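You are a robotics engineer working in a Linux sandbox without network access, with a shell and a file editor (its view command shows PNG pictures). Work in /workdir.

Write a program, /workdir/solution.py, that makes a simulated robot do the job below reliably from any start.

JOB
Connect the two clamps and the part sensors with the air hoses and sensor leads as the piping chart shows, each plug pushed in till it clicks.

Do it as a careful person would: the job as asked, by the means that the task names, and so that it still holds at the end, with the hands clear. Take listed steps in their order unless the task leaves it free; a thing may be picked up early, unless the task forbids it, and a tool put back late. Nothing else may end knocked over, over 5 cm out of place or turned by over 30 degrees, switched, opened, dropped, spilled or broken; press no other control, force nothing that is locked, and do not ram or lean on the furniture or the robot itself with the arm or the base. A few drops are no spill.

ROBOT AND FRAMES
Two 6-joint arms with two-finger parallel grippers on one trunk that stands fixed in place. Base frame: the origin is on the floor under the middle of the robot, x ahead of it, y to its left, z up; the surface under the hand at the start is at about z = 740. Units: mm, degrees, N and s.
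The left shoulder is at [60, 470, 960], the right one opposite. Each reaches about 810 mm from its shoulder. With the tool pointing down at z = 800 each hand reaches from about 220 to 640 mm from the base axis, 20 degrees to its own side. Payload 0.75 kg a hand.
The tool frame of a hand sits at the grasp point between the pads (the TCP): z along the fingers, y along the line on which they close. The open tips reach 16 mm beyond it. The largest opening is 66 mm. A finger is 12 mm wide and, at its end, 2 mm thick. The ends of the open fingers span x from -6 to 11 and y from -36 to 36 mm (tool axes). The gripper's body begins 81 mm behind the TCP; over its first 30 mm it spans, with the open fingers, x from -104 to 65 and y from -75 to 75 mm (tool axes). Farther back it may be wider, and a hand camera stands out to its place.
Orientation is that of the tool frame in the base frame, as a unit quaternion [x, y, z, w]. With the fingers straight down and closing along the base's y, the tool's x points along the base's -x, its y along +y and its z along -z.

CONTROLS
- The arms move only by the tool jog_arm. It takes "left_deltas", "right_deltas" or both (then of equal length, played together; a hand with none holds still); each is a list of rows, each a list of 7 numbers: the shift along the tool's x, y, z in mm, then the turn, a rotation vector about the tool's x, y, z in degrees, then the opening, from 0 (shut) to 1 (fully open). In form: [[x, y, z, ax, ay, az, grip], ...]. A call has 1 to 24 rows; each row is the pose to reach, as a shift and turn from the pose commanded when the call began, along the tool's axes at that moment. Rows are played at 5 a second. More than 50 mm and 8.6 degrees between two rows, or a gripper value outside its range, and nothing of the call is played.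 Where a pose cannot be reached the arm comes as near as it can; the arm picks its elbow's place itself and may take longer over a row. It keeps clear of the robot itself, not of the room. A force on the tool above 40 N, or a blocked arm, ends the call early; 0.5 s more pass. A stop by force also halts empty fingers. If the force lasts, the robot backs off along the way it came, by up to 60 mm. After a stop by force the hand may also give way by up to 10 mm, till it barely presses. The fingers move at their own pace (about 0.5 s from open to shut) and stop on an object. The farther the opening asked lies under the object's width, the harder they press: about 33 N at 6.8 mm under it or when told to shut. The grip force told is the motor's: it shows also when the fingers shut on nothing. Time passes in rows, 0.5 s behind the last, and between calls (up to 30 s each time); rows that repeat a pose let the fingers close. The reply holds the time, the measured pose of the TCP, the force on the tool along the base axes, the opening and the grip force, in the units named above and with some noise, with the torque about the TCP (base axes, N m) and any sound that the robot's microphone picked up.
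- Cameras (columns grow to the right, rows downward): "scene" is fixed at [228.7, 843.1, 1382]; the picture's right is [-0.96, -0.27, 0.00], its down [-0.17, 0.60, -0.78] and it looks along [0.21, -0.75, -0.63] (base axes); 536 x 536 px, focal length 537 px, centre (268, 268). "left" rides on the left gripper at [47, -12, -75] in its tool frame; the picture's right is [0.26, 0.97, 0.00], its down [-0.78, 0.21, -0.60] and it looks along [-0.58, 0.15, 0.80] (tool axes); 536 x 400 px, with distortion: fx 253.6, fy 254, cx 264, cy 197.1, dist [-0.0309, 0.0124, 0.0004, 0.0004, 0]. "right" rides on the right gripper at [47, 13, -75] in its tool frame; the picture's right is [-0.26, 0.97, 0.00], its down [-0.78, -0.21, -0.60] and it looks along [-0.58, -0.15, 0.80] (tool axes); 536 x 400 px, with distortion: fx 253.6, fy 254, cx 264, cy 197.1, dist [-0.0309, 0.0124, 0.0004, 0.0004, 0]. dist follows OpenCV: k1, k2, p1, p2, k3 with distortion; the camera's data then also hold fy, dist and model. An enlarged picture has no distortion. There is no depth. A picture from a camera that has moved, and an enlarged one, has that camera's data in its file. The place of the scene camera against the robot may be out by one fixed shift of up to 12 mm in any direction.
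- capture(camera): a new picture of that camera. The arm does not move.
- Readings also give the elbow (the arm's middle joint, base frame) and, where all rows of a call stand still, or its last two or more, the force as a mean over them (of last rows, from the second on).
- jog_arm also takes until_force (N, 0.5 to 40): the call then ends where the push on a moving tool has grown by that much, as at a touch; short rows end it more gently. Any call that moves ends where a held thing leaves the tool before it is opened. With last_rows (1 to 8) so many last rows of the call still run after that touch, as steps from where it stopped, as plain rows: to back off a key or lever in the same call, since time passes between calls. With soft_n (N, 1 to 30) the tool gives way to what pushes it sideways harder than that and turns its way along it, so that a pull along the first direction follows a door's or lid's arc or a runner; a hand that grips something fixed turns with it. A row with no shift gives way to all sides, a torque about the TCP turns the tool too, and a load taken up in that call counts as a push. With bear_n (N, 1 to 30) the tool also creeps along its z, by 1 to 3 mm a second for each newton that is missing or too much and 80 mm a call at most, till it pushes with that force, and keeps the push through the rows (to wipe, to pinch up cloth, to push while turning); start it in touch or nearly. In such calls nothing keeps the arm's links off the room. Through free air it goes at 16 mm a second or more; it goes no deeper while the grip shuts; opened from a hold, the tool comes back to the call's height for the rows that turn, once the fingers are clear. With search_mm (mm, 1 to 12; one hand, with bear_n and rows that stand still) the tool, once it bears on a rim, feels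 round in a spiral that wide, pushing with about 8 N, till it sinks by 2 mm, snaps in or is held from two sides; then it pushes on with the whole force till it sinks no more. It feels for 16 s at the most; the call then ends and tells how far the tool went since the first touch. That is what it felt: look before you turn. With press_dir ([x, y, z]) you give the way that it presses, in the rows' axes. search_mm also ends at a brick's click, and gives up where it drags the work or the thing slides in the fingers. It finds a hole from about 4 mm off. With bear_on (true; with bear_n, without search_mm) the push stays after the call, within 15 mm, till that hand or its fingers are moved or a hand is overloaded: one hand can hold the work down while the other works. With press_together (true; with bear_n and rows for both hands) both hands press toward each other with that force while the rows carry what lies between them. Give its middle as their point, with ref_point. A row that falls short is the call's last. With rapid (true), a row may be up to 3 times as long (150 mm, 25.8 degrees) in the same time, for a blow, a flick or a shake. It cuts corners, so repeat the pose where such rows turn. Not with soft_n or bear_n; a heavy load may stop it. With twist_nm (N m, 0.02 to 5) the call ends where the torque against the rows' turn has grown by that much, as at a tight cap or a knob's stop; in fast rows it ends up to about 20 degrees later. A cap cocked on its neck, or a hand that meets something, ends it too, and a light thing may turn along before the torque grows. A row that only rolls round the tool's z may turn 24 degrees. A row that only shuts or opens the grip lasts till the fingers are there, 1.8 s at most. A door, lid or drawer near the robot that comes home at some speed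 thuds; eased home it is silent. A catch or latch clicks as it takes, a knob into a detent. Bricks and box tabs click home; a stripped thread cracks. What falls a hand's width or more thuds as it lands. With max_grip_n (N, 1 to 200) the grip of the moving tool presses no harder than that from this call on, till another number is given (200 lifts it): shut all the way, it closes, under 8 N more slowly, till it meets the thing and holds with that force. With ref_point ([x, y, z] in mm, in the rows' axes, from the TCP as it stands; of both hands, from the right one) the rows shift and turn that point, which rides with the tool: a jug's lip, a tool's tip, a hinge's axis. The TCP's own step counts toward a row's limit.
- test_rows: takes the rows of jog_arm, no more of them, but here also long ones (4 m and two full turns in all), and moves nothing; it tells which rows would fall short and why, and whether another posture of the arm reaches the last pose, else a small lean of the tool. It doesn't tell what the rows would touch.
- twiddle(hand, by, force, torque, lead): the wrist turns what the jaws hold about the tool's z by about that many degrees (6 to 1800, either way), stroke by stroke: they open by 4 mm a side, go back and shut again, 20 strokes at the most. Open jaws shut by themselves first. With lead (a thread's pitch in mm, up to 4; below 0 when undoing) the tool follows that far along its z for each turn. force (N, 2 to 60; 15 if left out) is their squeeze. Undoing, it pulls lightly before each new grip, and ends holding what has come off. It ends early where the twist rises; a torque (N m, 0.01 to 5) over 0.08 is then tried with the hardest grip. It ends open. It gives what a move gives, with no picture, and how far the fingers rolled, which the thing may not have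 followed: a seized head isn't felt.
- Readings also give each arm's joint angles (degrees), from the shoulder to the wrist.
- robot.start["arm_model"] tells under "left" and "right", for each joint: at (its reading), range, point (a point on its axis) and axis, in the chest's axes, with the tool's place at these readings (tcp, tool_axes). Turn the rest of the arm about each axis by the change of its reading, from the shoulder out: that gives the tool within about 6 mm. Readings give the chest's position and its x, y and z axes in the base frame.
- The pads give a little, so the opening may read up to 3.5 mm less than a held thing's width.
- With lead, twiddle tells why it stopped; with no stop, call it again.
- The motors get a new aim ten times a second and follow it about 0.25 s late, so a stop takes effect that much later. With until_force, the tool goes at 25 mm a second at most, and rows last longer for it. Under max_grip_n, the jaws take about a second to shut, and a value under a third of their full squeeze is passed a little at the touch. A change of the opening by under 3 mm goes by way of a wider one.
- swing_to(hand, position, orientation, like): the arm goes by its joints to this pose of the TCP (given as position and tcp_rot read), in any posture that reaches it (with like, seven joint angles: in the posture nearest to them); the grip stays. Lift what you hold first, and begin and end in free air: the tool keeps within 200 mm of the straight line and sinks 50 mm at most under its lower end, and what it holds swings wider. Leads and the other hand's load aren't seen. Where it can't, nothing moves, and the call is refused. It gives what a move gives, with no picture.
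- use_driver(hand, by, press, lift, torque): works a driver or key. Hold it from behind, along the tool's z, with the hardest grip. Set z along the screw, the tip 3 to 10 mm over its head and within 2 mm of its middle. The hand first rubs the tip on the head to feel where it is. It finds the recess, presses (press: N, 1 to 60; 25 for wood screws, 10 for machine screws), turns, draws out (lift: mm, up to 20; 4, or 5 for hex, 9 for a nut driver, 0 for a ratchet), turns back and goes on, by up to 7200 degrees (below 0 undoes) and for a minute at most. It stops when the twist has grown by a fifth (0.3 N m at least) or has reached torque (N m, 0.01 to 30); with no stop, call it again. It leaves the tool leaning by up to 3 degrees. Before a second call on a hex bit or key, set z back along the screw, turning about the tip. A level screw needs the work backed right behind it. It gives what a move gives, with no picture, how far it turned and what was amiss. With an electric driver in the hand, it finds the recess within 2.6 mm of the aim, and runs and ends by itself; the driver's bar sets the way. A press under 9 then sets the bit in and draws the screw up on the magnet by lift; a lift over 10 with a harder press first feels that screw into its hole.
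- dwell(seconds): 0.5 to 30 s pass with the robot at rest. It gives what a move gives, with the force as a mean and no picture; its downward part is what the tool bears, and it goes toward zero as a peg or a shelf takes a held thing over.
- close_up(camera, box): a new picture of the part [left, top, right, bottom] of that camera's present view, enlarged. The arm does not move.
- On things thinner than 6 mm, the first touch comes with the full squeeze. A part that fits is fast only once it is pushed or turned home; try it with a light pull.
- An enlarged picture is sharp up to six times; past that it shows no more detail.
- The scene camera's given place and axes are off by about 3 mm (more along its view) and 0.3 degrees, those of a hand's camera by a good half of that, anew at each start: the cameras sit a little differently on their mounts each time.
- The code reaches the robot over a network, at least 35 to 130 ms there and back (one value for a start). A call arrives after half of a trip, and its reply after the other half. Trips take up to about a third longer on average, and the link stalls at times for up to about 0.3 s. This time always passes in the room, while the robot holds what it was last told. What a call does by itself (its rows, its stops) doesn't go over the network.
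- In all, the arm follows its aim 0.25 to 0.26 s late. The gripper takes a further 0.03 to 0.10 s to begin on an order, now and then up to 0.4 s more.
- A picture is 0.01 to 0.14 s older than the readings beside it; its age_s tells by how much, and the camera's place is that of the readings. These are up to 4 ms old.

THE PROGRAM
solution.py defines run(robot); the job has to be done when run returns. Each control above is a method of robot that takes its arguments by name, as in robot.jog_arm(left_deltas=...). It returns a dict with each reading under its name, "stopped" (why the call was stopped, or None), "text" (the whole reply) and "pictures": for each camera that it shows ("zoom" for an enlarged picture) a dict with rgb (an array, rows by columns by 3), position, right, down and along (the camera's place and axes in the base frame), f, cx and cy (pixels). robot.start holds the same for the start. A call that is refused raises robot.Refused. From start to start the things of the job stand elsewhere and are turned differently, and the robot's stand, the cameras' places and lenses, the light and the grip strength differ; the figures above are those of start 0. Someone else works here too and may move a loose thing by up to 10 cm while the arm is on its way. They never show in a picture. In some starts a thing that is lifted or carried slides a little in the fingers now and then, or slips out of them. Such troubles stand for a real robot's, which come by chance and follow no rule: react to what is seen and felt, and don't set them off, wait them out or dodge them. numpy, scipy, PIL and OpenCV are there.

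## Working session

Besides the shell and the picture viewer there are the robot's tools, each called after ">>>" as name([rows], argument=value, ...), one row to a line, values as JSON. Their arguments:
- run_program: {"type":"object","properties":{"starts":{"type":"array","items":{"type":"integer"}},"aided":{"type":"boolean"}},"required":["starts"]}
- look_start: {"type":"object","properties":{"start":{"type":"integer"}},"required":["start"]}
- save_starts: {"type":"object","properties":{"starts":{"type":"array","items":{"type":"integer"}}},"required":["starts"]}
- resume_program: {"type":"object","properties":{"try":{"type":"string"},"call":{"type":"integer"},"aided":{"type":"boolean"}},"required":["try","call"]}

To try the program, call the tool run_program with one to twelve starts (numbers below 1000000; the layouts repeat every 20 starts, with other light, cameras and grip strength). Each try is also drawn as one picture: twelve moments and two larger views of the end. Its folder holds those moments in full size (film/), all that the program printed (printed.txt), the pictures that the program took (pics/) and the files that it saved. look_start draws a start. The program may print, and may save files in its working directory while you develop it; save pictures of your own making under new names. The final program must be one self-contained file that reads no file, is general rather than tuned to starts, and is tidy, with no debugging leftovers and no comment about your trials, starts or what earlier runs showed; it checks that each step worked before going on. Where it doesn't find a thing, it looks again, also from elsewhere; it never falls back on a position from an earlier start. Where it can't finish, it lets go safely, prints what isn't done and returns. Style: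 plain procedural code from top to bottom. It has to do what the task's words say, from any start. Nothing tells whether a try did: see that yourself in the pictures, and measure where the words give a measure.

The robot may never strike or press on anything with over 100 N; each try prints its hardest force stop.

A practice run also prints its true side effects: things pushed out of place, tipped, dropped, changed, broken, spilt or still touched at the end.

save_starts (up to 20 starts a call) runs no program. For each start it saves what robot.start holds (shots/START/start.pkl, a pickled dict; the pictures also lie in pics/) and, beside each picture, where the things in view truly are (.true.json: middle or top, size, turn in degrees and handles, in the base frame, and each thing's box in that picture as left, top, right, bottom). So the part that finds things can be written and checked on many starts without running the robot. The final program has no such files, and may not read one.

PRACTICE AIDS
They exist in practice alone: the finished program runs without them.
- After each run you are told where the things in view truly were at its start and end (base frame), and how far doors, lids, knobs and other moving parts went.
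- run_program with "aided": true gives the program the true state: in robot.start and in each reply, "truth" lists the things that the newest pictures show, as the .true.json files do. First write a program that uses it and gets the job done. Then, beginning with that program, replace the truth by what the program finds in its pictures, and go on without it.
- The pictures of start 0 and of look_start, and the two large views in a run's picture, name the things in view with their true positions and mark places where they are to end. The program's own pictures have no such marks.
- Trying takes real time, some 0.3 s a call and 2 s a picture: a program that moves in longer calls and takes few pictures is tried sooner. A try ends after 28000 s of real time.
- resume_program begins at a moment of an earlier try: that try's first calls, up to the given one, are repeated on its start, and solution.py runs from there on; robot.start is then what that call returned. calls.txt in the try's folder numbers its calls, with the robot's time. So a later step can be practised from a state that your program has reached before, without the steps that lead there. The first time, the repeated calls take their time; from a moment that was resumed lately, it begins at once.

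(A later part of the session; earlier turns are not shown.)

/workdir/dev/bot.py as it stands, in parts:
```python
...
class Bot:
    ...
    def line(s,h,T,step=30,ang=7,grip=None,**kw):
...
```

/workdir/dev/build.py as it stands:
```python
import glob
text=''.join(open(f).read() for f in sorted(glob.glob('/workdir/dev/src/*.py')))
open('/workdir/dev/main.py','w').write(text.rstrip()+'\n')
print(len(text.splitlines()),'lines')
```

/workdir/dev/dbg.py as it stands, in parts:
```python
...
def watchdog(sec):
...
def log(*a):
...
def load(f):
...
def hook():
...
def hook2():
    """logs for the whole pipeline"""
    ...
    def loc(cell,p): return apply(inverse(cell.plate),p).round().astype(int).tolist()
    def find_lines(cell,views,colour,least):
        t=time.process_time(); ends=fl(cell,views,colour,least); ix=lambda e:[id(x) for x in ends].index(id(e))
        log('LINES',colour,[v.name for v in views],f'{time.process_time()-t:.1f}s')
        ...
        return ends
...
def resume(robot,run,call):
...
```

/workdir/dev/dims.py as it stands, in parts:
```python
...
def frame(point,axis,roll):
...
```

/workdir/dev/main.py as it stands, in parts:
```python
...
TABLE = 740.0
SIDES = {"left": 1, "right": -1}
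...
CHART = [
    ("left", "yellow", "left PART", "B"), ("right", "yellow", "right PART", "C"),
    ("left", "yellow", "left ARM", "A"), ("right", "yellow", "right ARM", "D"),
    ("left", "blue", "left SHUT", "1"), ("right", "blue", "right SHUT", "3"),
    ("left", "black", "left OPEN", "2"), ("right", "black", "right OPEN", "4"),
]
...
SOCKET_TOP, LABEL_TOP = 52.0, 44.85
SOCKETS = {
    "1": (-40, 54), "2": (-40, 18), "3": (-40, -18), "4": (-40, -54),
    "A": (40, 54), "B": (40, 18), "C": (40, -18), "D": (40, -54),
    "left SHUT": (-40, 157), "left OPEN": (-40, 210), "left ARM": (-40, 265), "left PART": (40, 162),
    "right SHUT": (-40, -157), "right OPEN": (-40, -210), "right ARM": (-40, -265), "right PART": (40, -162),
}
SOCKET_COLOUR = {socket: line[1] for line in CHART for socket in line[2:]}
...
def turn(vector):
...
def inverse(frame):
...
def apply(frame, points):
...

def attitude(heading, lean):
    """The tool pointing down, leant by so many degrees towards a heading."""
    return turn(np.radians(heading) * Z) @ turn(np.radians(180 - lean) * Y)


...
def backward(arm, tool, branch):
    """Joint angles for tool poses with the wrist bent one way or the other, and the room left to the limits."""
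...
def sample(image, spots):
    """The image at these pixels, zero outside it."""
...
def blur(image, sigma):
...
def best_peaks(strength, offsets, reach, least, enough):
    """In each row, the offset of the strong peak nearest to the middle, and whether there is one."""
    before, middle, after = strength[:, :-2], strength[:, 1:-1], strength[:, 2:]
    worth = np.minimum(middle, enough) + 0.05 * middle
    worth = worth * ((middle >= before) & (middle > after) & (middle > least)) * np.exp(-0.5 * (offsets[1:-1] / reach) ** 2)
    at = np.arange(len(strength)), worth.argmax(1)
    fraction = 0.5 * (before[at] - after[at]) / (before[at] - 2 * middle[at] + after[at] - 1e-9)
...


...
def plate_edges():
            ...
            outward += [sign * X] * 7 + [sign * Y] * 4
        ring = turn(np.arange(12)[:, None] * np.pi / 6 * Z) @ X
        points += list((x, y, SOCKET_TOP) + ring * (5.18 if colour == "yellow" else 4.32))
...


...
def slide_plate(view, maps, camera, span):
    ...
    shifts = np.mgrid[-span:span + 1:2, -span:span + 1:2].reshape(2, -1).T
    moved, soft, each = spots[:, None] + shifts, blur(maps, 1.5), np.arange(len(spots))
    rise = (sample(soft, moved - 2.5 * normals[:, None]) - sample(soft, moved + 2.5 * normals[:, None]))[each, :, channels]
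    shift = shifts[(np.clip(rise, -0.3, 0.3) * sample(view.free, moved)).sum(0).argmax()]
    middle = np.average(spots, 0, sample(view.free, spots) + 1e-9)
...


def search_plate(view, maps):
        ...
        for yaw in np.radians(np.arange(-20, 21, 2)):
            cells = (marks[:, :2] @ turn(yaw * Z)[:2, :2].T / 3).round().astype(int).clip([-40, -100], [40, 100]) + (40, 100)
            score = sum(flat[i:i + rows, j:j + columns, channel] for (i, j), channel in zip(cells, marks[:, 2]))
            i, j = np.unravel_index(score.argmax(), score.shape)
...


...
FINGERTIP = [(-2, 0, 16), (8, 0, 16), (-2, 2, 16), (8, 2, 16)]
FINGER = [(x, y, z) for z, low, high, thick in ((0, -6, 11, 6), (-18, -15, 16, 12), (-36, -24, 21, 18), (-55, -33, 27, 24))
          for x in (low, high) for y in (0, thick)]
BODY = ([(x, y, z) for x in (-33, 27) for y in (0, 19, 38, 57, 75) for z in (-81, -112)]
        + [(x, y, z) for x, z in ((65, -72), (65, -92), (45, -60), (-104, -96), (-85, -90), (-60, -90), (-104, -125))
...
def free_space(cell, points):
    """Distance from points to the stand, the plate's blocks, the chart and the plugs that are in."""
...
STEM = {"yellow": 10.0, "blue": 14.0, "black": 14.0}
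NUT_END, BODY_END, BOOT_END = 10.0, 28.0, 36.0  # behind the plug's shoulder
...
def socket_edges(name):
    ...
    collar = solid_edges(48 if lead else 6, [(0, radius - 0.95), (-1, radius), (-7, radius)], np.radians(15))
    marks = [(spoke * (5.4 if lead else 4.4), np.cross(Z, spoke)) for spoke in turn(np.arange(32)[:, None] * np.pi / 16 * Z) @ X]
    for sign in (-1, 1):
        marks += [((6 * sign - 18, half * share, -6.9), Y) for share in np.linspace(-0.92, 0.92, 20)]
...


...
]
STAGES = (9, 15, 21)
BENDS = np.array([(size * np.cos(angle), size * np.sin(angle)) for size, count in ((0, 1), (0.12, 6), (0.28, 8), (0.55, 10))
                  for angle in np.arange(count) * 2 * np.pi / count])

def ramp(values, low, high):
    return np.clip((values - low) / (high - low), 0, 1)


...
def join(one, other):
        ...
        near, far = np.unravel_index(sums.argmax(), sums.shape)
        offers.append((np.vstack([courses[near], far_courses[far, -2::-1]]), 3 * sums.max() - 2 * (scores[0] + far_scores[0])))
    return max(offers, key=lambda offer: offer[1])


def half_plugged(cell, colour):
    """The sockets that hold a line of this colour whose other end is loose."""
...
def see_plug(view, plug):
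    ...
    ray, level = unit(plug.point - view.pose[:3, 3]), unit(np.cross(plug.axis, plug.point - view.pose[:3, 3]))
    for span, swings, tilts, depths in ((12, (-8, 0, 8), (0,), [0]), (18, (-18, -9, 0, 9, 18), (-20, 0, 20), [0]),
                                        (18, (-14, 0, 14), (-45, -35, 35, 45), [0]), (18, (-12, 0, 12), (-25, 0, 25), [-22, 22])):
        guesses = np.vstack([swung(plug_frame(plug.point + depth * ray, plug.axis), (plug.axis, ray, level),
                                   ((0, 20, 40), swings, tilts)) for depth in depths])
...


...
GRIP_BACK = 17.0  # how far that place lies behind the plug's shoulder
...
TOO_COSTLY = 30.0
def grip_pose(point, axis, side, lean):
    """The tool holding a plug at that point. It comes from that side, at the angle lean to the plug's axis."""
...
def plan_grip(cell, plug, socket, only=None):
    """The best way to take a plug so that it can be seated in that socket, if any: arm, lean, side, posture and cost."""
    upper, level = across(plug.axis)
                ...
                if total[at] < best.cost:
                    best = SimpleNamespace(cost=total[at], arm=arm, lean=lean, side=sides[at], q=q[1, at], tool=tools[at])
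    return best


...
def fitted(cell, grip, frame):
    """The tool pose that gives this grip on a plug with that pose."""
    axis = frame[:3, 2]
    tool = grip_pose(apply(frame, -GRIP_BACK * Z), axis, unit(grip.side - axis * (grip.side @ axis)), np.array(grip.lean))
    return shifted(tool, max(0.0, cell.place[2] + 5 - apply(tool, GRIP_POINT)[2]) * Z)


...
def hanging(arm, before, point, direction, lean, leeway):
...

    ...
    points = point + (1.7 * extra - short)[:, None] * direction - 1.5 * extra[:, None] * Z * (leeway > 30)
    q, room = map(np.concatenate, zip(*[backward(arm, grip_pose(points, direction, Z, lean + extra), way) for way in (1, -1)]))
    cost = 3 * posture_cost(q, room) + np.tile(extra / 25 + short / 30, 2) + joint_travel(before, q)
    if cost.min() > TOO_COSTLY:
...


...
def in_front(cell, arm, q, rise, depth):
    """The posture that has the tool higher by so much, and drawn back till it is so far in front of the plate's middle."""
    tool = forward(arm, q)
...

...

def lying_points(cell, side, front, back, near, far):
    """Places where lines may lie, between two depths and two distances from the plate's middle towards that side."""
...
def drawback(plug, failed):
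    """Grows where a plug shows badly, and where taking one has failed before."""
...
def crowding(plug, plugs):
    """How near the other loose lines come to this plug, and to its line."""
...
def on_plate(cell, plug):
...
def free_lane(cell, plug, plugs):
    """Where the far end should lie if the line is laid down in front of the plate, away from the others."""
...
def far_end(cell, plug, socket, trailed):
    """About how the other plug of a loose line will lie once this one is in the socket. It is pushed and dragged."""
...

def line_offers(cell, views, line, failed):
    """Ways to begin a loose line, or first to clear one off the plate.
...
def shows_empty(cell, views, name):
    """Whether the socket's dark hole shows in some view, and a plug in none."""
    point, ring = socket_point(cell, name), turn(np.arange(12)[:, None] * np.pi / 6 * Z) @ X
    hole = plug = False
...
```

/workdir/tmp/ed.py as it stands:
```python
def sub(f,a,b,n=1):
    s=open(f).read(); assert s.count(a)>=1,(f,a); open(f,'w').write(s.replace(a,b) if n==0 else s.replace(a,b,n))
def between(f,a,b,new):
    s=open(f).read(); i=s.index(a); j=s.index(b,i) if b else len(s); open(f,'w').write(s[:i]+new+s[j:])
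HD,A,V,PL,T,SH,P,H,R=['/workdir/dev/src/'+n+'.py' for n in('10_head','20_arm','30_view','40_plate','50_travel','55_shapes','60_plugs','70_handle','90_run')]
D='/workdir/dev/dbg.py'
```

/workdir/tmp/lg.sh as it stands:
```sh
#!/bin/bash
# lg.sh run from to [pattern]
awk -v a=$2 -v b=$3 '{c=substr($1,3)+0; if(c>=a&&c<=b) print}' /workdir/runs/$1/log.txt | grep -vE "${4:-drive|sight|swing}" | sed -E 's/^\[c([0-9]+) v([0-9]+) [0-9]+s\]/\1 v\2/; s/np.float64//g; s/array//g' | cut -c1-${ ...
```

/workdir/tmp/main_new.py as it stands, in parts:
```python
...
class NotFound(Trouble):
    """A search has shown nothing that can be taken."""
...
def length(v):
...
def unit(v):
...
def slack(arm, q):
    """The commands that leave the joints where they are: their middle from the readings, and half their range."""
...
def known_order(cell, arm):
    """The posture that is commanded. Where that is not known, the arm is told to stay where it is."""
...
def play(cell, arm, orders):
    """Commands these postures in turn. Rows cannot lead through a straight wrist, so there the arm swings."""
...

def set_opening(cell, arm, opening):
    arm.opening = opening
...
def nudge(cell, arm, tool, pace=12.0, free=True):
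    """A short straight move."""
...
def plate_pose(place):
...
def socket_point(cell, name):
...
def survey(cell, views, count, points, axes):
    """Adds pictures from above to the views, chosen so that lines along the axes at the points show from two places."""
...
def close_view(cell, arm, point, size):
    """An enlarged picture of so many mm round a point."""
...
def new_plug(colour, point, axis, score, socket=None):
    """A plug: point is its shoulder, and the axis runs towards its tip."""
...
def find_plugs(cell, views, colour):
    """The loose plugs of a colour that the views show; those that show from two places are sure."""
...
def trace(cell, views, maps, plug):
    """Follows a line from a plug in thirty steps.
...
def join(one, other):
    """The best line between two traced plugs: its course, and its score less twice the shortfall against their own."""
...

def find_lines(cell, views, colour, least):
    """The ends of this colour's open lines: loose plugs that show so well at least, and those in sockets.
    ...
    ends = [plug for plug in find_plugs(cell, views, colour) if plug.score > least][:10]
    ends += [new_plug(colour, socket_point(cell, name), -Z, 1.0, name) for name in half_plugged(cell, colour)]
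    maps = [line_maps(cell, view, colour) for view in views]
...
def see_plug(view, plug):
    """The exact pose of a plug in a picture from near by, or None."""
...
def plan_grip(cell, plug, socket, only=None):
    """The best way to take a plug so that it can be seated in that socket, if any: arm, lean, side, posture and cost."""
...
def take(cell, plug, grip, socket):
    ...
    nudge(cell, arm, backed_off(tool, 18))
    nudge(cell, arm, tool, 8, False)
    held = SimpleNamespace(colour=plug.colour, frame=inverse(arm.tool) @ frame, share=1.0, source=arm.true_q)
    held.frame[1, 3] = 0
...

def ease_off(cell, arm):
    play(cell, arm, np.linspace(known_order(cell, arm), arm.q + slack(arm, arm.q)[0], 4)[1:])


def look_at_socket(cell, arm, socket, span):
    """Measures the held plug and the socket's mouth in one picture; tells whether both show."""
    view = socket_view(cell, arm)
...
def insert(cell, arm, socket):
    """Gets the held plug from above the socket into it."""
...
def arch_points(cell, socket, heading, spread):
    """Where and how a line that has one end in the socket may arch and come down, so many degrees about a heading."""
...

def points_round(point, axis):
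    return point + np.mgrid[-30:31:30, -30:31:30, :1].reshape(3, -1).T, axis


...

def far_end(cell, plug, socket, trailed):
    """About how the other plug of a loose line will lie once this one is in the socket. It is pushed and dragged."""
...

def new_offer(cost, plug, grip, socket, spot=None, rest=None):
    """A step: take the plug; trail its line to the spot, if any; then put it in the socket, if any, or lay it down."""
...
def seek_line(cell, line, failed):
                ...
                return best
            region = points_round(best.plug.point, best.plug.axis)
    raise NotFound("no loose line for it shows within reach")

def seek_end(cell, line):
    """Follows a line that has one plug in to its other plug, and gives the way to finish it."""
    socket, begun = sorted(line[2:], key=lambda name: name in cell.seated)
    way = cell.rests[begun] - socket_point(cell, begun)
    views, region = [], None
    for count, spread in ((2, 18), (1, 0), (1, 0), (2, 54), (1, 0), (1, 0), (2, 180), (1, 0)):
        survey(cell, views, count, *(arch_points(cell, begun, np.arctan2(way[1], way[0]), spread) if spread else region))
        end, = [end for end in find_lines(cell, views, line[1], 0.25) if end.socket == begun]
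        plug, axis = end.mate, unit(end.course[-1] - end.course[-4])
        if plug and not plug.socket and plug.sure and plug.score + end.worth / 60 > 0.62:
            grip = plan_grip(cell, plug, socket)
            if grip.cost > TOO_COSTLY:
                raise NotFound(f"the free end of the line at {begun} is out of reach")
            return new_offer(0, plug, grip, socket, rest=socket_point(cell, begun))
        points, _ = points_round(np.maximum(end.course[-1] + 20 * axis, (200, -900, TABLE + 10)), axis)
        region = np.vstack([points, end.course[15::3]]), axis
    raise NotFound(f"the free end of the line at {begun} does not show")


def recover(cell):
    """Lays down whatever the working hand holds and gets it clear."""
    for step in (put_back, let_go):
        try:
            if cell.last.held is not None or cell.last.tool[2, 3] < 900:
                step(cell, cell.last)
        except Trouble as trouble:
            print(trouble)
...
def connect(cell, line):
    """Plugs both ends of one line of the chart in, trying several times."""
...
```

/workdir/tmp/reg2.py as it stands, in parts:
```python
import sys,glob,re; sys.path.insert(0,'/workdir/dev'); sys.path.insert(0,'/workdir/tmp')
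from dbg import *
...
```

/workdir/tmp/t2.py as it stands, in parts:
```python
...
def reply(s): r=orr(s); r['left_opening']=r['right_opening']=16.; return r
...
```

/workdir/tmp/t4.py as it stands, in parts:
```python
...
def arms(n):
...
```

```bash
cd /workdir; cat > tmp/e2.py <<'E'
import sys; sys.path.insert(0,'/workdir/tmp')
from ed import *
between(P,'def find_lines(','    ends += [new_plug(colour, socket_point','''def find_lines(cell, views, colour, least, spotted=None):
    """The ends of this colour's open lines: loose plugs that show so well at least or were spotted, and seated ones.

    Each gets its line's course, a worth for how well that shows and, as its mate, the plug at the other end if found.
    """
    ends = [plug for plug in find_plugs(cell, views, colour) if plug.score > least][:10]
    if spotted is not None:
        ends = [plug for plug in ends if length(plug.point - spotted[:3, 3]) > 12]
        ends.append(new_plug(colour, spotted[:3, 3], spotted[:3, 2], 0.6))
        ends[-1].sure = True
''')
between(R,'def seek_end(','def recover(','''def seek_end(cell, line):
    """Follows a line that has one plug in to its other plug, and gives the way to finish it."""
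    colour, (socket, begun) = line[1], sorted(line[2:], key=lambda name: name in cell.seated)
    way = cell.rests[begun] - socket_point(cell, begun)
    views, region, guess, spotted = [], None, None, None
    for spread in (18, 0, 0, 54, 0, 0, 180, 0):
        if spread:
            survey(cell, views, 2, *arch_points(cell, begun, np.arctan2(way[1], way[0]), spread))
        else:
            survey(cell, views, 1, *region)
            spotted = see_plug(close_view(cell, cell.last, guess.point - 10 * guess.axis, 110), guess)
        end, = [end for end in find_lines(cell, views, colour, 0.25, spotted) if end.socket == begun]
        plug = end.mate
        if plug and not plug.socket and plug.sure and plug.score + end.worth / 60 > 0.62:
            grip = plan_grip(cell, plug, socket)
            if grip.cost > TOO_COSTLY:
                raise NotFound(f"the free end of the line at {begun} is out of reach")
            return new_offer(0, plug, grip, socket, rest=socket_point(cell, begun))
        course = end.trace[30][0][0]
        axis = unit(course[-1] - course[-4])
        guess = new_plug(colour, np.maximum(course[-1] + BOOT_END * axis, (200, -900, TABLE + 8)), axis, 0)
        region = np.vstack([points_round(guess.point - GRIP_BACK * axis), course[15::3]]), axis
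    raise NotFound(f"the free end of the line at {begun} does not show")


''')
sub(R,'''def points_round(point, axis):
    return point + np.mgrid[-30:31:30, -30:31:30, :1].reshape(3, -1).T, axis
''','''def points_round(point):
    return point + np.mgrid[-30:31:30, -30:31:30, :1].reshape(3, -1).T
''')
sub(R,'region = points_round(best.plug.point, best.plug.axis)','region = points_round(best.plug.point), best.plug.axis')
sub(H,'''    nudge(cell, arm, tool, 8, False)
    held =''','''    unloaded = cell.reply[arm.name + "_wrist_force"][2]
    nudge(cell, arm, tool, 8, False)
    if cell.reply[arm.name + "_wrist_force"][2] > unloaded + 6:  # the fingertips bear on the table
        ease_off(cell, arm)
    held =''')
sub(H,'''def ease_off(cell, arm):
    play(cell, arm, np.linspace(known_order(cell, arm), arm.q + slack(arm, arm.q)[0], 4)[1:])


''','')
sub(A,'''def set_opening(''','''def ease_off(cell, arm):
    """Takes the push off whatever the hand bears on."""
    play(cell, arm, np.linspace(known_order(cell, arm), arm.q + slack(arm, arm.q)[0], 4)[1:])


def set_opening(''')
sub(D,'''    def find_lines(cell,views,colour,least):
        t=time.process_time(); ends=fl(cell,views,colour,least);''','''    def find_lines(cell,views,colour,least,spotted=None):
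        t=time.process_time(); ends=fl(cell,views,colour,least,spotted);''')
E
python3 tmp/e2.py && python3 dev/build.py; awk 'length>120{print FILENAME":"FNR": "length}' dev/src/*.py; tmp/lg.sh 025_start39 436 452 nothing | cut -c1-140; tmp/lg.sh 025_start39 474 476 nothing | cut -c1-140
```

```text
1725 lines
dev/src/30_view.py:97: 124
dev/src/40_plate.py:60: 123
dev/src/40_plate.py:81: 125
dev/src/50_travel.py:6: 123
dev/src/55_shapes.py:46: 129
dev/src/60_plugs.py:15: 124
dev/src/60_plugs.py:186: 127
dev/src/60_plugs.py:224: 130
dev/src/70_handle.py:49: 121
dev/src/70_handle.py:70: 122
dev/src/70_handle.py:82: 122
dev/src/70_handle.py:141: 127
dev/src/70_handle.py:176: 123
dev/src/90_run.py:100: 136
dev/src/90_run.py:112: 125
436 v101    inch 2 tip [0.5, 0.4, 2.1] tilt [0.7, 0.4] F [-1.3, -2.4, 3.3]
437 v101    inch 1.5 tip [0.3, 0.8, 1.9] tilt [0.6, 0.4] F [-1.5, -2.0, 3.4]
438 v101    inch 1.5 tip [-0.1, -0.9, 0.9] tilt [0.4, -0.2] F [-1.6, -3.8, 2.3]
439 v101    bear 5 [0.0, 0.0, -1.5] tip [0.5, -0.0, -4.4] tilt [0.0, 0.2] F [-5.7, -6.9, 6.8]
440 v101    bear 13.0 [-0.4, 0.0, -4.0] tip [0.7, 0.0, -9.5] tilt [0.8, 0.1] F [-6.9, -7.0, 10.9]
441 v101   reply jog_arm None | heard snap []
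441 v101    bear 13.0 [-0.9, 0.0, -10.0] tip [0.4, -0.3, -14.3] tilt [0.0, -0.1] F [-0.7, -3.7, 10.5]
442 v101 SEATED 2 t 754.2
444 v101   drive right [388.0, -130.0, 838.0] len 81 err [0.5, 3.2, 3.6] dq [0.1, -0.29, -0.44, 0.07, 0.01, 0.35] q [69.0, 39.0, 114.0, 77.0
446 v101   swing right [29.0, -37.0, 144.0, 47.0, 8.0, -32.0] dq [0.3, 0.6, 0.3, 1.4, -0.2, -1.1]
447 v101   drive right [300.0, -500.0, 1110.0] len 468 err [-0.7, -1.3, -0.5] dq [0.04, 0.14, -0.02, -0.46, 0.26, 0.19] q [-7.0, -21.0, 102.
448 v101   drive left [345.0, 108.0, 1000.0] len 412 err [1.1, 0.4, 0.1] dq [0.06, -0.01, -0.01, 0.16, -0.1, -0.24] q [-52.0, 21.0, 73.0, 0.
449 v102   sight left rims 320 True moved [-0.08, -0.22, 0.06] [0.6, -0.7, 0.2] 0.1s
450 v102   drive left [345.0, 28.0, 1000.0] len 80 err [1.3, 1.1, 1.8] dq [0.22, 0.2, -0.71, -0.11, 0.67, 0.5] q [-57.0, 37.0, 45.0, -0.0, 9
451 v103   sight left rims 202 True moved [-0.01, -0.2, -0.05] [0.7, -0.8, 0.2] 0.1s
451 v103 LINES black [102, 103] 1.9s
451 v103      0  0.72 - [-236, 22, 10] [-0.06, 0.93, -0.37] w 7.9 to [-230, 71, 80]
451 v103      1 2 1.0 - [-40, 18, 52] [-0.0, -0.0, -1.0] w 12.6 to [68, 54, 15]
452 v103   drive left [300.0, 500.0, 1110.0] len 486 err [-1.7, -0.8, -1.5] dq [-0.21, -0.58, 0.76, 0.09, -0.49, -0.22] q [7.0, -22.0, 103.0
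474 v112   sight left rims 193 True moved [-0.01, -0.02, -0.02] [-0.3, 0.6, 0.7] 0.1s
474 v112 LINES black [102, 103, 104, 105, 106, 107, 108, 109, 110, 111, 112] 17.7s
474 v112      0  0.83 S [-235, 23, 8] [0.0, 1.0, 0.02] w 11.3 to [-229, -315, 12]
474 v112      1  0.31 - [-180, -280, 73] [-0.04, -1.0, -0.01] w 0.5 to [-230, 10, 18]
474 v112      2  0.29 - [-13, -313, 137] [0.37, -0.92, -0.08] w -5.8 to [-35, -399, 0]
474 v112      3  0.27 S [-85, 251, 11] [-0.06, 1.0, -0.02] w 6.0 to [-35, 22, 121]
474 v112      4 2 1.0 - [-40, 18, 52] [-0.0, -0.0, -1.0] w 7.7 to [-78, 225, 39]
474 v112 TROUBLE NotFound('the free end of the line at 2 does not show')
476 v112   drive left [316.0, 67.0, 1000.0] len 65 err [-0.0, -0.3, -0.7] dq [0.02, 0.18, -0.17, -0.09, 0.14, -0.34] q [-58.0, 24.0, 67.0, -
```

```bash
cd /workdir; cat > tmp/e3.py <<'E'
import sys; sys.path.insert(0,'/workdir/tmp')
from ed import *
sub(V,'''    worth = np.minimum(middle, enough) + 0.05 * middle
    worth = worth * ((middle >= before) & (middle > after) & (middle > least)) * np.exp(-0.5 * (offsets[1:-1] / reach) ** 2)
''','''    peak = (middle >= before) & (middle > after) & (middle > least)
    worth = peak * (np.minimum(middle, enough) + 0.05 * middle) * np.exp(-0.5 * (offsets[1:-1] / reach) ** 2)
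''')
sub(PL,'''    moved, soft, each = spots[:, None] + shifts, blur(maps, 1.5), np.arange(len(spots))
    rise = (sample(soft, moved - 2.5 * normals[:, None]) - sample(soft, moved + 2.5 * normals[:, None]))[each, :, channels]
''','''    moved, soft, out = spots[:, None] + shifts, blur(maps, 1.5), 2.5 * normals[:, None]
    rise = (sample(soft, moved - out) - sample(soft, moved + out))[np.arange(len(spots)), :, channels]
''')
sub(PL,'''            cells = (marks[:, :2] @ turn(yaw * Z)[:2, :2].T / 3).round().astype(int).clip([-40, -100], [40, 100]) + (40, 100)
''','''            cells = (marks[:, :2] @ turn(yaw * Z)[:2, :2].T / 3 + (40, 100)).round().astype(int).clip(0, (80, 200))
''')
sub(T,'''FINGER = [(x, y, z) for z, low, high, thick in ((0, -6, 11, 6), (-18, -15, 16, 12), (-36, -24, 21, 18), (-55, -33, 27, 24))
          for x in (low, high) for y in (0, thick)]
''','''FINGER_SECTIONS = [(0, -6, 11, 6), (-18, -15, 16, 12), (-36, -24, 21, 18), (-55, -33, 27, 24)]
FINGER = [(x, y, z) for z, low, high, thick in FINGER_SECTIONS for x in (low, high) for y in (0, thick)]
''')
sub(SH,'''    marks = [(spoke * (5.4 if lead else 4.4), np.cross(Z, spoke)) for spoke in turn(np.arange(32)[:, None] * np.pi / 16 * Z) @ X]
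''','''    marks = [(spoke * (5.4 if lead else 4.4), np.cross(Z, spoke)) for spoke in circle(32)]
''')
sub(HD,'''def attitude(''','''def circle(count):
    """So many level unit vectors, evenly spaced."""
    return turn(np.arange(count)[:, None] * 2 * np.pi / count * Z) @ X


def attitude(''')
sub(PL,'ring = turn(np.arange(12)[:, None] * np.pi / 6 * Z) @ X','ring = circle(12)')
sub(R,'point, ring = socket_point(cell, name), turn(np.arange(12)[:, None] * np.pi / 6 * Z) @ X','point, ring = socket_point(cell, name), circle(12)')
between(P,'BENDS = ','\n\ndef ramp','BENDS = np.vstack([size * circle(count)[:, :2] for size, count in ((0, 1), (0.12, 6), (0.28, 8), (0.55, 10))])\n')
sub(P,'''        offers.append((np.vstack([courses[near], far_courses[far, -2::-1]]), 3 * sums.max() - 2 * (scores[0] + far_scores[0])))
''','''        course = np.vstack([courses[near], far_courses[far, -2::-1]])
        offers.append((course, 3 * sums.max() - 2 * (scores[0] + far_scores[0])))
''')
sub(P,'''    for span, swings, tilts, depths in ((12, (-8, 0, 8), (0,), [0]), (18, (-18, -9, 0, 9, 18), (-20, 0, 20), [0]),
                                        (18, (-14, 0, 14), (-45, -35, 35, 45), [0]), (18, (-12, 0, 12), (-25, 0, 25), [-22, 22])):
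''','''    for span, swings, tilts, depths in PLUG_SEARCHES:
''')
sub(P,'STAGES = (9, 15, 21)\n','''# Ever wider searches for a plug from near by: span, turns in the picture, tilts out of it, shifts along the sight line.
PLUG_SEARCHES = [
    (12, (-8, 0, 8), (0,), (0,)), (18, (-18, -9, 0, 9, 18), (-20, 0, 20), (0,)),
    (18, (-14, 0, 14), (-45, -35, 35, 45), (0,)), (18, (-12, 0, 12), (-25, 0, 25), (-22, 22)),
]
STAGES = (9, 15, 21)  # the steps, of thirty, at which two traces may meet
''')
sub(H,'''"""The best way to take a plug so that it can be seated in that socket, if any: arm, lean, side, posture and cost."""''',
 '''"""The best way to take a plug so that it can go in the socket, if any: arm, lean, side, posture and cost."""''')
sub(H,'''                    best = SimpleNamespace(cost=total[at], arm=arm, lean=lean, side=sides[at], q=q[1, at], tool=tools[at])
''','''                    best = SimpleNamespace(cost=total[at], arm=arm, lean=lean, side=sides[at], q=q[1, at])
''')
sub(H,'''    axis = frame[:3, 2]
    tool = grip_pose(apply(frame, -GRIP_BACK * Z), axis, unit(grip.side - axis * (grip.side @ axis)), np.array(grip.lean))
''','''    axis = frame[:3, 2]
    side = unit(grip.side - axis * (grip.side @ axis))
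    tool = grip_pose(apply(frame, -GRIP_BACK * Z), axis, side, np.array(grip.lean))
''')
sub(H,'''    q, room = map(np.concatenate, zip(*[backward(arm, grip_pose(points, direction, Z, lean + extra), way) for way in (1, -1)]))
''','''    tools = grip_pose(points, direction, Z, lean + extra)
    q, room = map(np.concatenate, zip(backward(arm, tools, 1), backward(arm, tools, -1)))
''')
sub(H,'''"""The posture that has the tool higher by so much, and drawn back till it is so far in front of the plate's middle."""''',
 '''"""The posture with the tool higher by so much, and drawn back till it is so far in front of the plate's middle."""''')
between(R,'def line_offers(','def seek_end(','''def landing_cost(cell, rest, side):
    """Grows where a free plug lies close to the plate, or does not point out towards its own side."""
    return (np.interp(rest.axis[1] * SIDES[side], (-0.6, -0.3, 0.3, 0.55), (2.5, 5, 3, 0))
            + np.interp(free_space(cell, rest.point + 15 * Z), (0, 25, 60), (5, 2.5, 0)))


def line_offers(cell, views, line, failed):
    """Ways to begin a loose line, or first to clear one off the plate.

    Best is a line on this side whose plug lies free, and whose other plug will come to lie clear and in reach.
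    """
    side, colour, device, block = line
    plugs = [plug for own in STEM for plug in find_lines(cell, views, own, 0.3)
             if not plug.socket and (not plug.mate.socket if plug.mate else plug.score > 0.4 and plug.worth > 7)]
    offers = []
    for plug in plugs:
        if not plug.mate and plug.worth < 11 and half_plugged(cell, plug.colour):
            continue
        plug_gap, line_gap = crowding(plug, plugs)
        base = drawback(plug, failed) + np.interp(plug_gap, (6, 13, 24), (6, 2, 0)) + 0.5 * (plug.mate is None)
        if on_plate(cell, plug) and plug.sure:
            grip = plan_grip(cell, plug, None)
            offers.append(new_offer(base + grip.cost - 7, plug, grip, None, free_lane(cell, plug, plugs)))
        elif plug.colour == colour:
            base += 15 * (apply(inverse(cell.plate), plug.course[15])[1] * SIDES[side] < 0)
            for extra, socket, other in ((0, device, block), (1, block, device)):
                for trailed in (True,) if line_gap < 13 or on_plate(cell, plug) else (False, True):
                    rest = far_end(cell, plug, socket, trailed)
                    cost = base + extra + 1.5 * trailed + landing_cost(cell, rest, side)
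                    if cost + 1 < min([offer.cost for offer in offers], default=np.inf):
                        grip = plan_grip(cell, plug, socket)
                        cost += grip.cost + min(plan_grip(cell, rest, other).cost - 2, 12)
                        offers.append(new_offer(cost, plug, grip, socket, rest.point if trailed else None, rest.point))
    return offers


def seek_line(cell, line, failed):
    """Looks at one region after another till it sees for sure a good way to begin a line."""
    views = []
    for bounds, count, bearable in LINE_SEARCHES:
        region = lying_points(cell, line[0], *bounds)
        for looked_closer in (False, True):
            survey(cell, views, 1 if looked_closer else count, *region)
            best = min(line_offers(cell, views, line, failed), key=lambda offer: offer.cost, default=None)
            if best is None or best.cost > bearable:
                break
            if best.plug.sure or looked_closer:
                return best
            region = points_round(best.plug.point), best.plug.axis
    raise NotFound("no loose line for it shows within reach")


''')
sub(R,'''def lying_points(''','''# Where to look for a loose line, in turn: the bounds of the region, the count of pictures, the highest cost to accept.
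LINE_SEARCHES = [
    ((-380, -80, -30, 510), 3, 9), ((-380, -80, -30, 510), 1, 12), ((-110, 100, -90, 420), 2, 16),
    ((-380, -80, -510, 0), 3, 16), ((-110, 100, -420, 0), 2, TOO_COSTLY),
]


def lying_points(''')
E
python3 tmp/e3.py && python3 dev/build.py; awk 'length>120{print FILENAME":"FNR": "length}' dev/src/*.py; grep -n "grip\.tool" dev/src/*.py dev/dbg.py; timeout 300 python3 tmp/t2.py 0 | tail -5; V=1 timeout 100 python3 tmp/t8.py 3 025_start39:95,96,97:6; python3 -m pyflakes dev/main.py 2>&1 | head
```

```text
1747 lines
right PART to C: the plug does not show in the fingers
Not plugged in: 1, 2, 3, 4, A, D, left SHUT, left OPEN, left ARM, right SHUT, right OPEN, right ARM
rows 1205
025_start39:95,96,97:6 [46, 166, 157] ['right SHUT', '3']
   offer 3.8 black [-205, 72, 11] 2 3.0 None [-151, 273, 9] 4.5s
   offer 4.4 black [-204, 442, 10] left OPEN 1.9 None [-230, 22, 9] 4.5s
   offer 4.9 black [-205, 72, 11] 2 3.0 [-230, 213, 9] [-230, 213, 9] 4.5s
    0 blu  0.47 - [-54, 18, 91] [-0.36, 0.93, -0.11] w 6.9 to [49, -256, 8]
    0 bla  0.85 S [-204, 442, 10] [0.05, 1.0, -0.0] w 26.4 mate 1
    1 bla  0.83 S [-205, 72, 11] [0.01, -0.99, 0.1] w 26.4 mate 0
    2 bla  0.8 S [-235, 22, 8] [0.0, 1.0, -0.02] w 6.7 to [-259, -316, 12]
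    3 bla  0.34 - [-5, 276, 134] [0.23, 0.96, 0.18] w 3.1 to [59, 0, 26]
python3.13: No module named pyflakes
```

```bash
cd /workdir; cat > tmp/land2.py <<'E'
import sys,re,glob,pickle; sys.path.insert(0,'/workdir/dev')
from dbg import *
pairs={l[2]:l[3] for l in CHART}; pairs.update({v:k for k,v in pairs.items()})
rows=[]
for f in sorted(sum([glob.glob(f'/workdir/runs/{r}_start*/log.txt') for r in sys.argv[1:]],[])):
    run=f.split('/')[-2]; seated=[]; first=None
    st=sorted(glob.glob(f'/workdir/runs/{run}/state*.pkl'))[-1]; _,place,_,_,rests=pickle.load(open(st,'rb')); P=inverse(plate_pose(place))
    for l in open(f):
        m=re.search(r'TAKE (.*?) (\[.*?\]) (\[.*?\]) cost ([\d.]+) (\w)',l)
        if m and m[1]!='None':
            if pairs[m[1]] in seated:
                if first and first['s']==pairs[m[1]] and first['s'] in rests:
                    first.update(land=np.array(eval(m[2])),cost=float(m[4]),rest=apply(P,rests[first['s']])); rows.append(first); first=None
            else: first=dict(run=run,s=m[1],p=np.array(eval(m[2])),a=np.array(eval(m[3])),arm=m[5],pull=False)
        if 'PULL' in l and first: first['pull']=True
        m=re.search(r'SEATED (.*) t',l)
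        if m: seated.append(m[1])
import collections; G=collections.defaultdict(list)
for r in rows:
    s=np.array(SOCKETS[r['s']]); az=lambda p:np.degrees(np.arctan2(-(p[0]-s[0]),abs(p[1]-s[1])))
    out=np.sign(r['land'][1]-s[1])*np.sign(s[1])>0
    kind=('lead' if SOCKET_COLOUR[r['s']]=='yellow' else 'hose', r['s'].split()[-1] if len(r['s'])>1 else 'block','out' if out else 'in','pull' if r['pull'] else '')
    G[kind].append((az(r['rest']),az(r['land']),r['land'][0],r['cost']))
for k in sorted(G):
    print(k,len(G[k]),' '.join(f"{a:.0f}>{b:.0f}({x:.0f}{'!' if c>5 else ''})" for a,b,x,c in sorted(G[k])))
E
timeout 100 python3 tmp/land2.py 024 025
```

```text
('hose', 'OPEN', 'in', '') 2 43>37(-188) 49>36(-183)
('hose', 'OPEN', 'in', 'pull') 2 44>17(-108) 44>10(-83!)
('hose', 'OPEN', 'out', '') 27 20>21(-130) 22>22(-131) 22>5(-61) 24>15(-104) 29>21(-128) 29>23(-135) 32>17(-110) 32>20(-118) 34>24(-138) 38>34(-176) 39>32(-165) 39>33(-172) 40>34(-177) 40>1(-45) 40>3(-53) 41>34(-176) 41>28(-149) 41>33(-166) 42>26(-144) 43>29(-156) 43>36(-171) 44>32(-165) 45>36(-178) 45>9(-78) 48>32(-171) 52>28(-151) 60>48(-232)
('hose', 'OPEN', 'out', 'pull') 1 44>42(-199)
('hose', 'SHUT', 'in', '') 1 49>39(-188)
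('hose', 'SHUT', 'in', 'pull') 7 44>29(-153) 44>12(-90!) 44>31(-162) 44>26(-141) 44>53(-227) 44>41(-197) 44>11(-83!)
('hose', 'SHUT', 'out', '') 27 20>9(-79) 32>25(-140) 33>35(-181) 36>45(-217) 36>25(-142) 37>42(-210) 38>42(-209) 39>33(-177) 39>41(-204) 40>43(-210) 40>32(-166) 40>44(-214) 40>44(-214) 41>44(-215) 41>32(-162) 41>24(-138!) 42>34(-174) 43>42(-210) 43>47(-218) 43>48(-226) 44>40(-200) 44>46(-224) 45>30(-159) 46>49(-230) 46>48(-225) 47>50(-232) 48>45(-219)
('hose', 'block', 'in', '') 1 54>14(-98)
('hose', 'block', 'out', '') 4 24>11(-84!) 25>20(-122) 27>21(-128) 30>39(-206)
('lead', 'ARM', 'in', '') 1 18>18(-119)
('lead', 'ARM', 'in', 'pull') 5 44>46(-234) 44>47(-242) 44>46(-236) 44>50(-249) 44>56(-271)
('lead', 'ARM', 'out', '') 21 3>0(-41) 3>1(-46) 5>6(-68) 7>6(-65) 8>6(-65) 8>7(-71) 9>5(-63) 11>12(-88) 13>9(-79) 14>11(-89) 15>14(-101) 20>15(-99) 26>25(-147) 33>28(-155) 34>31(-160) 37>33(-169) 40>43(-206) 41>38(-186) 45>40(-209) 50>41(-194) 61>45(-195)
('lead', 'ARM', 'out', 'pull') 8 44>45(-238) 44>27(-162) 44>43(-222) 44>37(-206) 44>61(-265) 44>31(-177) 44>44(-228) 44>39(-204)
('lead', 'PART', 'in', '') 4 40>48(-146!) 43>39(-116) 46>38(-125) 56>46(-152)
('lead', 'PART', 'in', 'pull') 6 44>42(-151) 44>38(-127) 44>34(-108) 44>42(-134) 44>45(-125) 44>44(-143)
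('lead', 'PART', 'out', '') 18 25>25(-74) 27>28(-90) 30>30(-95) 31>32(-102) 34>33(-104) 36>33(-107) 37>36(-114) 37>37(-123) 37>31(-105) 39>35(-100) 40>38(-124) 40>40(-138) 41>39(-130) 41>39(-131) 41>39(-132) 42>38(-127) 44>47(-168) 46>39(-130)
('lead', 'PART', 'out', 'pull') 8 44>31(-90) 44>41(-142) 44>28(-86) 44>27(-82) 44>42(-154) 44>27(-84) 44>40(-136) 44>47(-162)
('lead', 'block', 'in', '') 1 66>73(-216)
```

```bash
cd /workdir; cat > tmp/e4.py <<'E'
import sys; sys.path.insert(0,'/workdir/tmp')
from ed import *
between(R,'def far_end(','def new_offer(','''def trail_spot(cell, plug, socket):
    """Where to put a line's far end down before this plug goes in the socket: out in front of it, at a slant."""
    way = unit(np.array([-1 - DRIFT[plug.colour], np.copysign(1.03, -plug.axis @ cell.plate[:3, 1]), 0]))
    return apply(cell.plate, np.r_[SOCKETS[socket], 9] + 272 * way)


def far_end(cell, plug, socket, spot):
    """About how a loose line's other plug will lie once this one is in: pushed and dragged, or trailed to the spot."""
    goal, point = socket_point(cell, socket), plug.course[-1] + BOOT_END * unit(plug.course[-1] - plug.course[-4])
    for hand in np.linspace(plug.point, goal - 75 * cell.plate[:3, 0], 15):
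        way = (point - hand) * [1, 1, 0]
        point = hand + unit(way) * np.clip(length(way), 220, 370)
    way = ((point if spot is None else spot) - goal) * [1, 1, 0]
    outward = unit(unit(way) + DRIFT[plug.colour] * cell.plate[:3, 0])
    point = goal + outward * np.clip(length(way), 200, 278) + (9 - SOCKET_TOP) * Z
    return new_plug(plug.colour, point, unit(outward - 0.3 * Z), 1.0)


''')
sub(R,'''                    rest = far_end(cell, plug, socket, trailed)
''','''                    spot = trail_spot(cell, plug, socket) if trailed else None
                    rest = far_end(cell, plug, socket, spot)
''')
sub(R,'new_offer(cost, plug, grip, socket, rest.point if trailed else None, rest.point)','new_offer(cost, plug, grip, socket, spot, rest.point)')
sub(R,'''# Where to look for a loose''','''DRIFT = {"yellow": 0.0, "blue": 0.22, "black": 0.22}  # how far a line's twist swings its free end away from the robot
# Where to look for a loose''')
E
python3 tmp/e4.py && python3 dev/build.py; awk 'length>120{print FILENAME":"FNR": "length}' dev/src/*.py; timeout 100 python3 tmp/t8.py 3 025_start39:95,96,97:6
cat > solution.py <<'E'
import sys; sys.path.insert(0,'/workdir/dev')
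from dbg import *
def run(robot):
    watchdog(1500); hook(); hook2()
    cell,arm,held=resume(robot,'025_start39',444); cell.last=arm; cell.seated.append('2'); cell.rests['2']=apply(cell.plate,np.array([-151,273,9.]))
    for a in cell.arms.values(): a.opening=a.width
    M.connect(cell,CHART[6]); print(cell.seated)
E
```

```text
1754 lines
025_start39:95,96,97:6 [46, 166, 157] ['right SHUT', '3']
   offer 4.5 black [-204, 442, 10] left OPEN 1.9 None [-193, -9, 9] 4.6s
   offer 5.0 black [-205, 72, 11] 2 3.0 [-248, 193, 9] [-215, 226, 9] 4.6s
   offer 13.9 black [-205, 72, 11] left OPEN 1.9 None [-153, 464, 9] 4.6s
```

>>> resume_program(try="runs/025_start39", call=444, aided=true)

```text
start 39: the program ran to its end; ended at 813 s after 33 calls; force stops 0; side effects: none; picture: runs/026_start39/film.png
truly, at the start (base frame, mm): blue air hose middle [245.0, 109.0, 744.0]; blue hose plug middle [230.0, 284.0, 748.0], turned -74.0 degrees; blue hose plug middle [260.0, -65.0, 748.0], turned -113.0 degrees; black air hose middle [307.0, 107.0, 744.0]; black hose plug middle [306.0, 282.0, 748.0], turned -127.0 degrees; black hose plug middle [307.0, -68.0, 748.0], turned -72.0 degrees; yellow sensor lead middle [344.0, 71.0, 744.0]; yellow sensor plug middle [344.0, 250.0, 748.0], turned -106.0 degrees; yellow sensor plug middle [344.0, -108.0, 748.0], turned -73.0 degrees; yellow sensor lead middle [406.0, 58.0, 744.0]; yellow sensor plug middle [432.0, 236.0, 748.0], turned -114.0 degrees; yellow sensor plug middle [380.0, -119.0, 748.0], turned -81.0 degrees; blue air hose middle [255.0, -416.0, 744.0]; blue hose plug middle [253.0, -241.0, 748.0], turned -78.0 degrees; blue hose plug middle [257.0, -591.0, 748.0], turned -117.0 degrees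; black air hose middle [280.0, -323.0, 744.0]
truly, at the end (base frame, mm): blue air hose middle [481.0, -42.0, 893.0]; blue hose plug middle [472.0, 7.0, 801.0], turned 28.0 degrees; blue hose plug middle [472.0, -96.0, 801.0], turned 151.0 degrees; black air hose middle [475.0, -36.0, 884.0]; black hose plug middle [472.0, 60.0, 801.0], turned 10.0 degrees; black hose plug middle [472.0, -132.0, 801.0], turned -178.0 degrees; yellow sensor lead middle [557.0, -66.0, 894.0]; yellow sensor plug middle [552.0, 12.0, 803.0], turned -15.0 degrees; yellow sensor plug middle [552.0, -132.0, 803.0], turned 94.0 degrees; yellow sensor lead middle [521.0, 7.0, 878.0]; yellow sensor plug middle [472.0, 115.0, 804.0], turned -18.0 degrees; yellow sensor plug middle [552.0, -96.0, 803.0], turned 99.0 degrees; blue air hose middle [470.0, -241.0, 891.0]; blue hose plug middle [472.0, -307.0, 801.0], turned 13.0 degrees; blue hose plug middle [472.0, -168.0, 801.0], turned 74.0 degrees; black air hose middle [279.0, -313.0, 744.0]
['left PART', 'B', 'right PART', 'C', 'left ARM', 'A', 'right ARM', 'D', 'left SHUT', '1', 'right SHUT', '3', '2', 'left OPEN']
```

```bash
cd /workdir; tmp/lg.sh 026_start39 0 40 | head -50; python3 tmp/v.py 4 400 026_start39:3,4,5,6,7,8,9,10 2>&1 | tail -1
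```

```text
7 v2 LINES black [1, 2] 1.9s
7 v2      0 2 1.0 - [-40, 18, 52] [-0.0, -0.0, -1.0] w 10.7 to [-63, 220, 33]
10 v4   near None 1.5s
10 v4 LINES black [1, 2, 3] 2.7s
10 v4      0  0.54 - [-234, 23, 10] [-0.26, 0.91, -0.31] w 5.5 to [-223, -304, 23]
10 v4      1  0.36 S [-84, 251, 10] [-0.07, 1.0, -0.04] w 6.3 to [-39, 22, 113]
10 v4      2  0.27 - [50, 322, 64] [0.67, 0.72, 0.14] w 2.3 to [7, 334, 195]
10 v4      3 2 1.0 - [-40, 18, 52] [-0.0, -0.0, -1.0] w 8.4 to [-78, 225, 33]
13 v6   near (([4.2, 6. , 5. ]), 10) 0.2s
13 v6 LINES black [1, 2, 3, 5] 4.0s
13 v6      0  0.32 - [-234, 24, 10] [-0.25, 0.92, -0.3] w 6.6 to [-224, -304, 24]
13 v6      1  0.28 - [-13, 338, 133] [0.41, 0.91, 0.07] w 4.5 to [-62, 182, 107]
13 v6      2  0.6 S [-82, 247, 13] [-0.15, 0.59, -0.79] w 21.5 mate 3
13 v6      3 2 1.0 - [-40, 18, 52] [-0.0, -0.0, -1.0] w 21.5 mate 2
13 v6 TAKE left OPEN [-82, 247, 13] [-0.15, 0.59, -0.79] cost 5.9 left 56.0 [-0.99, -0.04, 0.16] t 781.5
16 v7   near (([-0.2,  1.1,  2.4]), 1) 0.2s
16 v7   room 11.0
21 v8   held 0.76 [29.7  0.4 28.1] [56.6  0.6] w 16.2
22 v8 INSERT left OPEN t 801.0
23 v9   held 0.79 [29.9 -0.1 28.5] [56.4  0.6] w 16.2
23 v9   socket 0.62 (([0.8, 0.7, 0.1]), 'TIP', ([-0.5, -1.8, 13.1]))
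25 v9    inch 5 tip [0.0, 0.9, 4.5] tilt [0.3, 0.0] F [-0.4, 1.6, 2.7]
26 v10   held 0.76 [30.  -0.  28.4] [56.6  0.6] w 16.2
26 v10   socket 0.61 (([1. , 0.9, 0.2]), 'TIP', ([-0.4,  0.8,  4.4]))
27 v10    inch 3 tip [-0.1, 0.6, 2.4] tilt [0.2, -0.0] F [-1.4, 0.7, 2.6]
28 v10    bear 5 [0.0, -0.0, -1.5] tip [0.2, -0.2, -4.7] tilt [-0.0, 0.2] F [-7.0, 9.6, 5.4]
29 v10    bear 13.0 [-0.2, 0.1, -4.0] tip [0.2, 0.1, -9.9] tilt [0.4, 0.4] F [-4.6, 5.4, 10.8]
30 v10   reply jog_arm None | heard snap []
30 v10    bear 13.0 [-0.3, 0.1, -10.0] tip [0.1, 0.1, -14.4] tilt [0.2, 0.4] F [-2.3, 1.8, 12.7]
31 v10 SEATED left OPEN t 809.9
```

View /workdir/tmp/a.png

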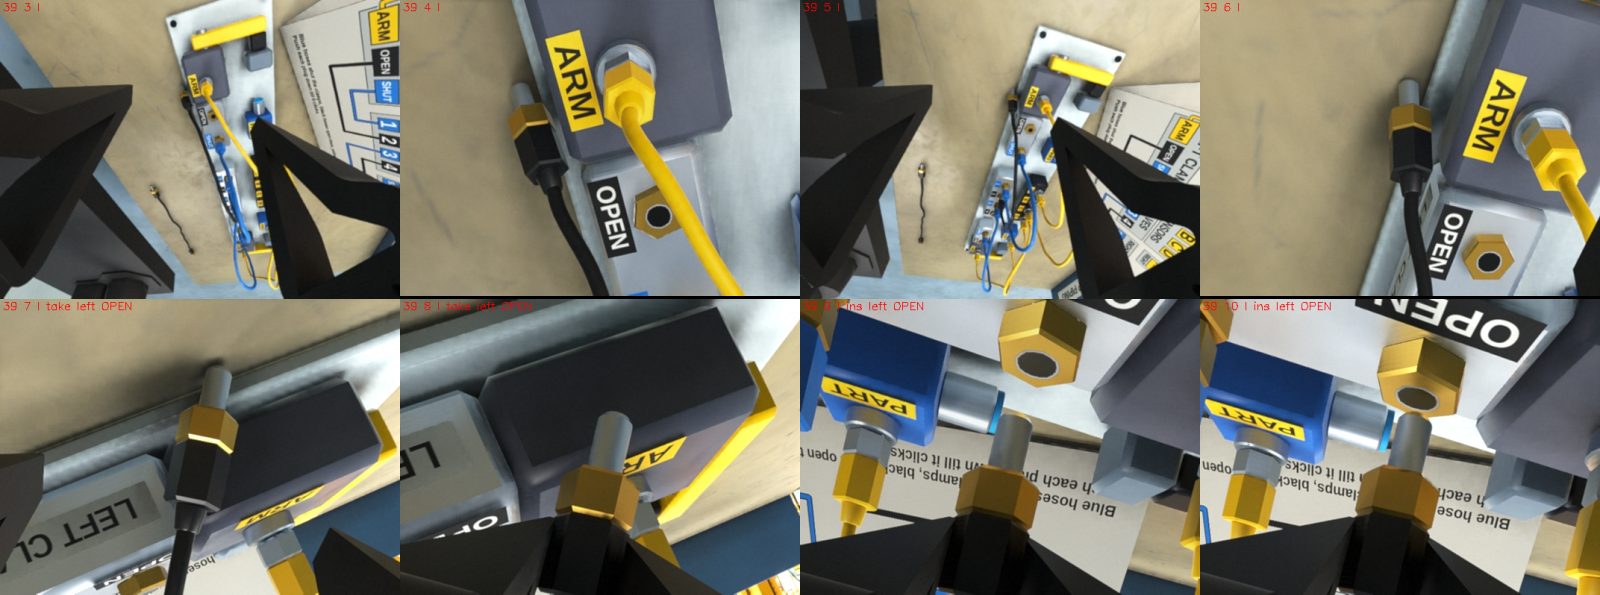

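```bash
cd /workdir; cp -r dev/src dev/src_027; cp dev/main.py solution.py; python3 -c "import ast;ast.parse(open('solution.py').read())"
```

```text
(no output)
```

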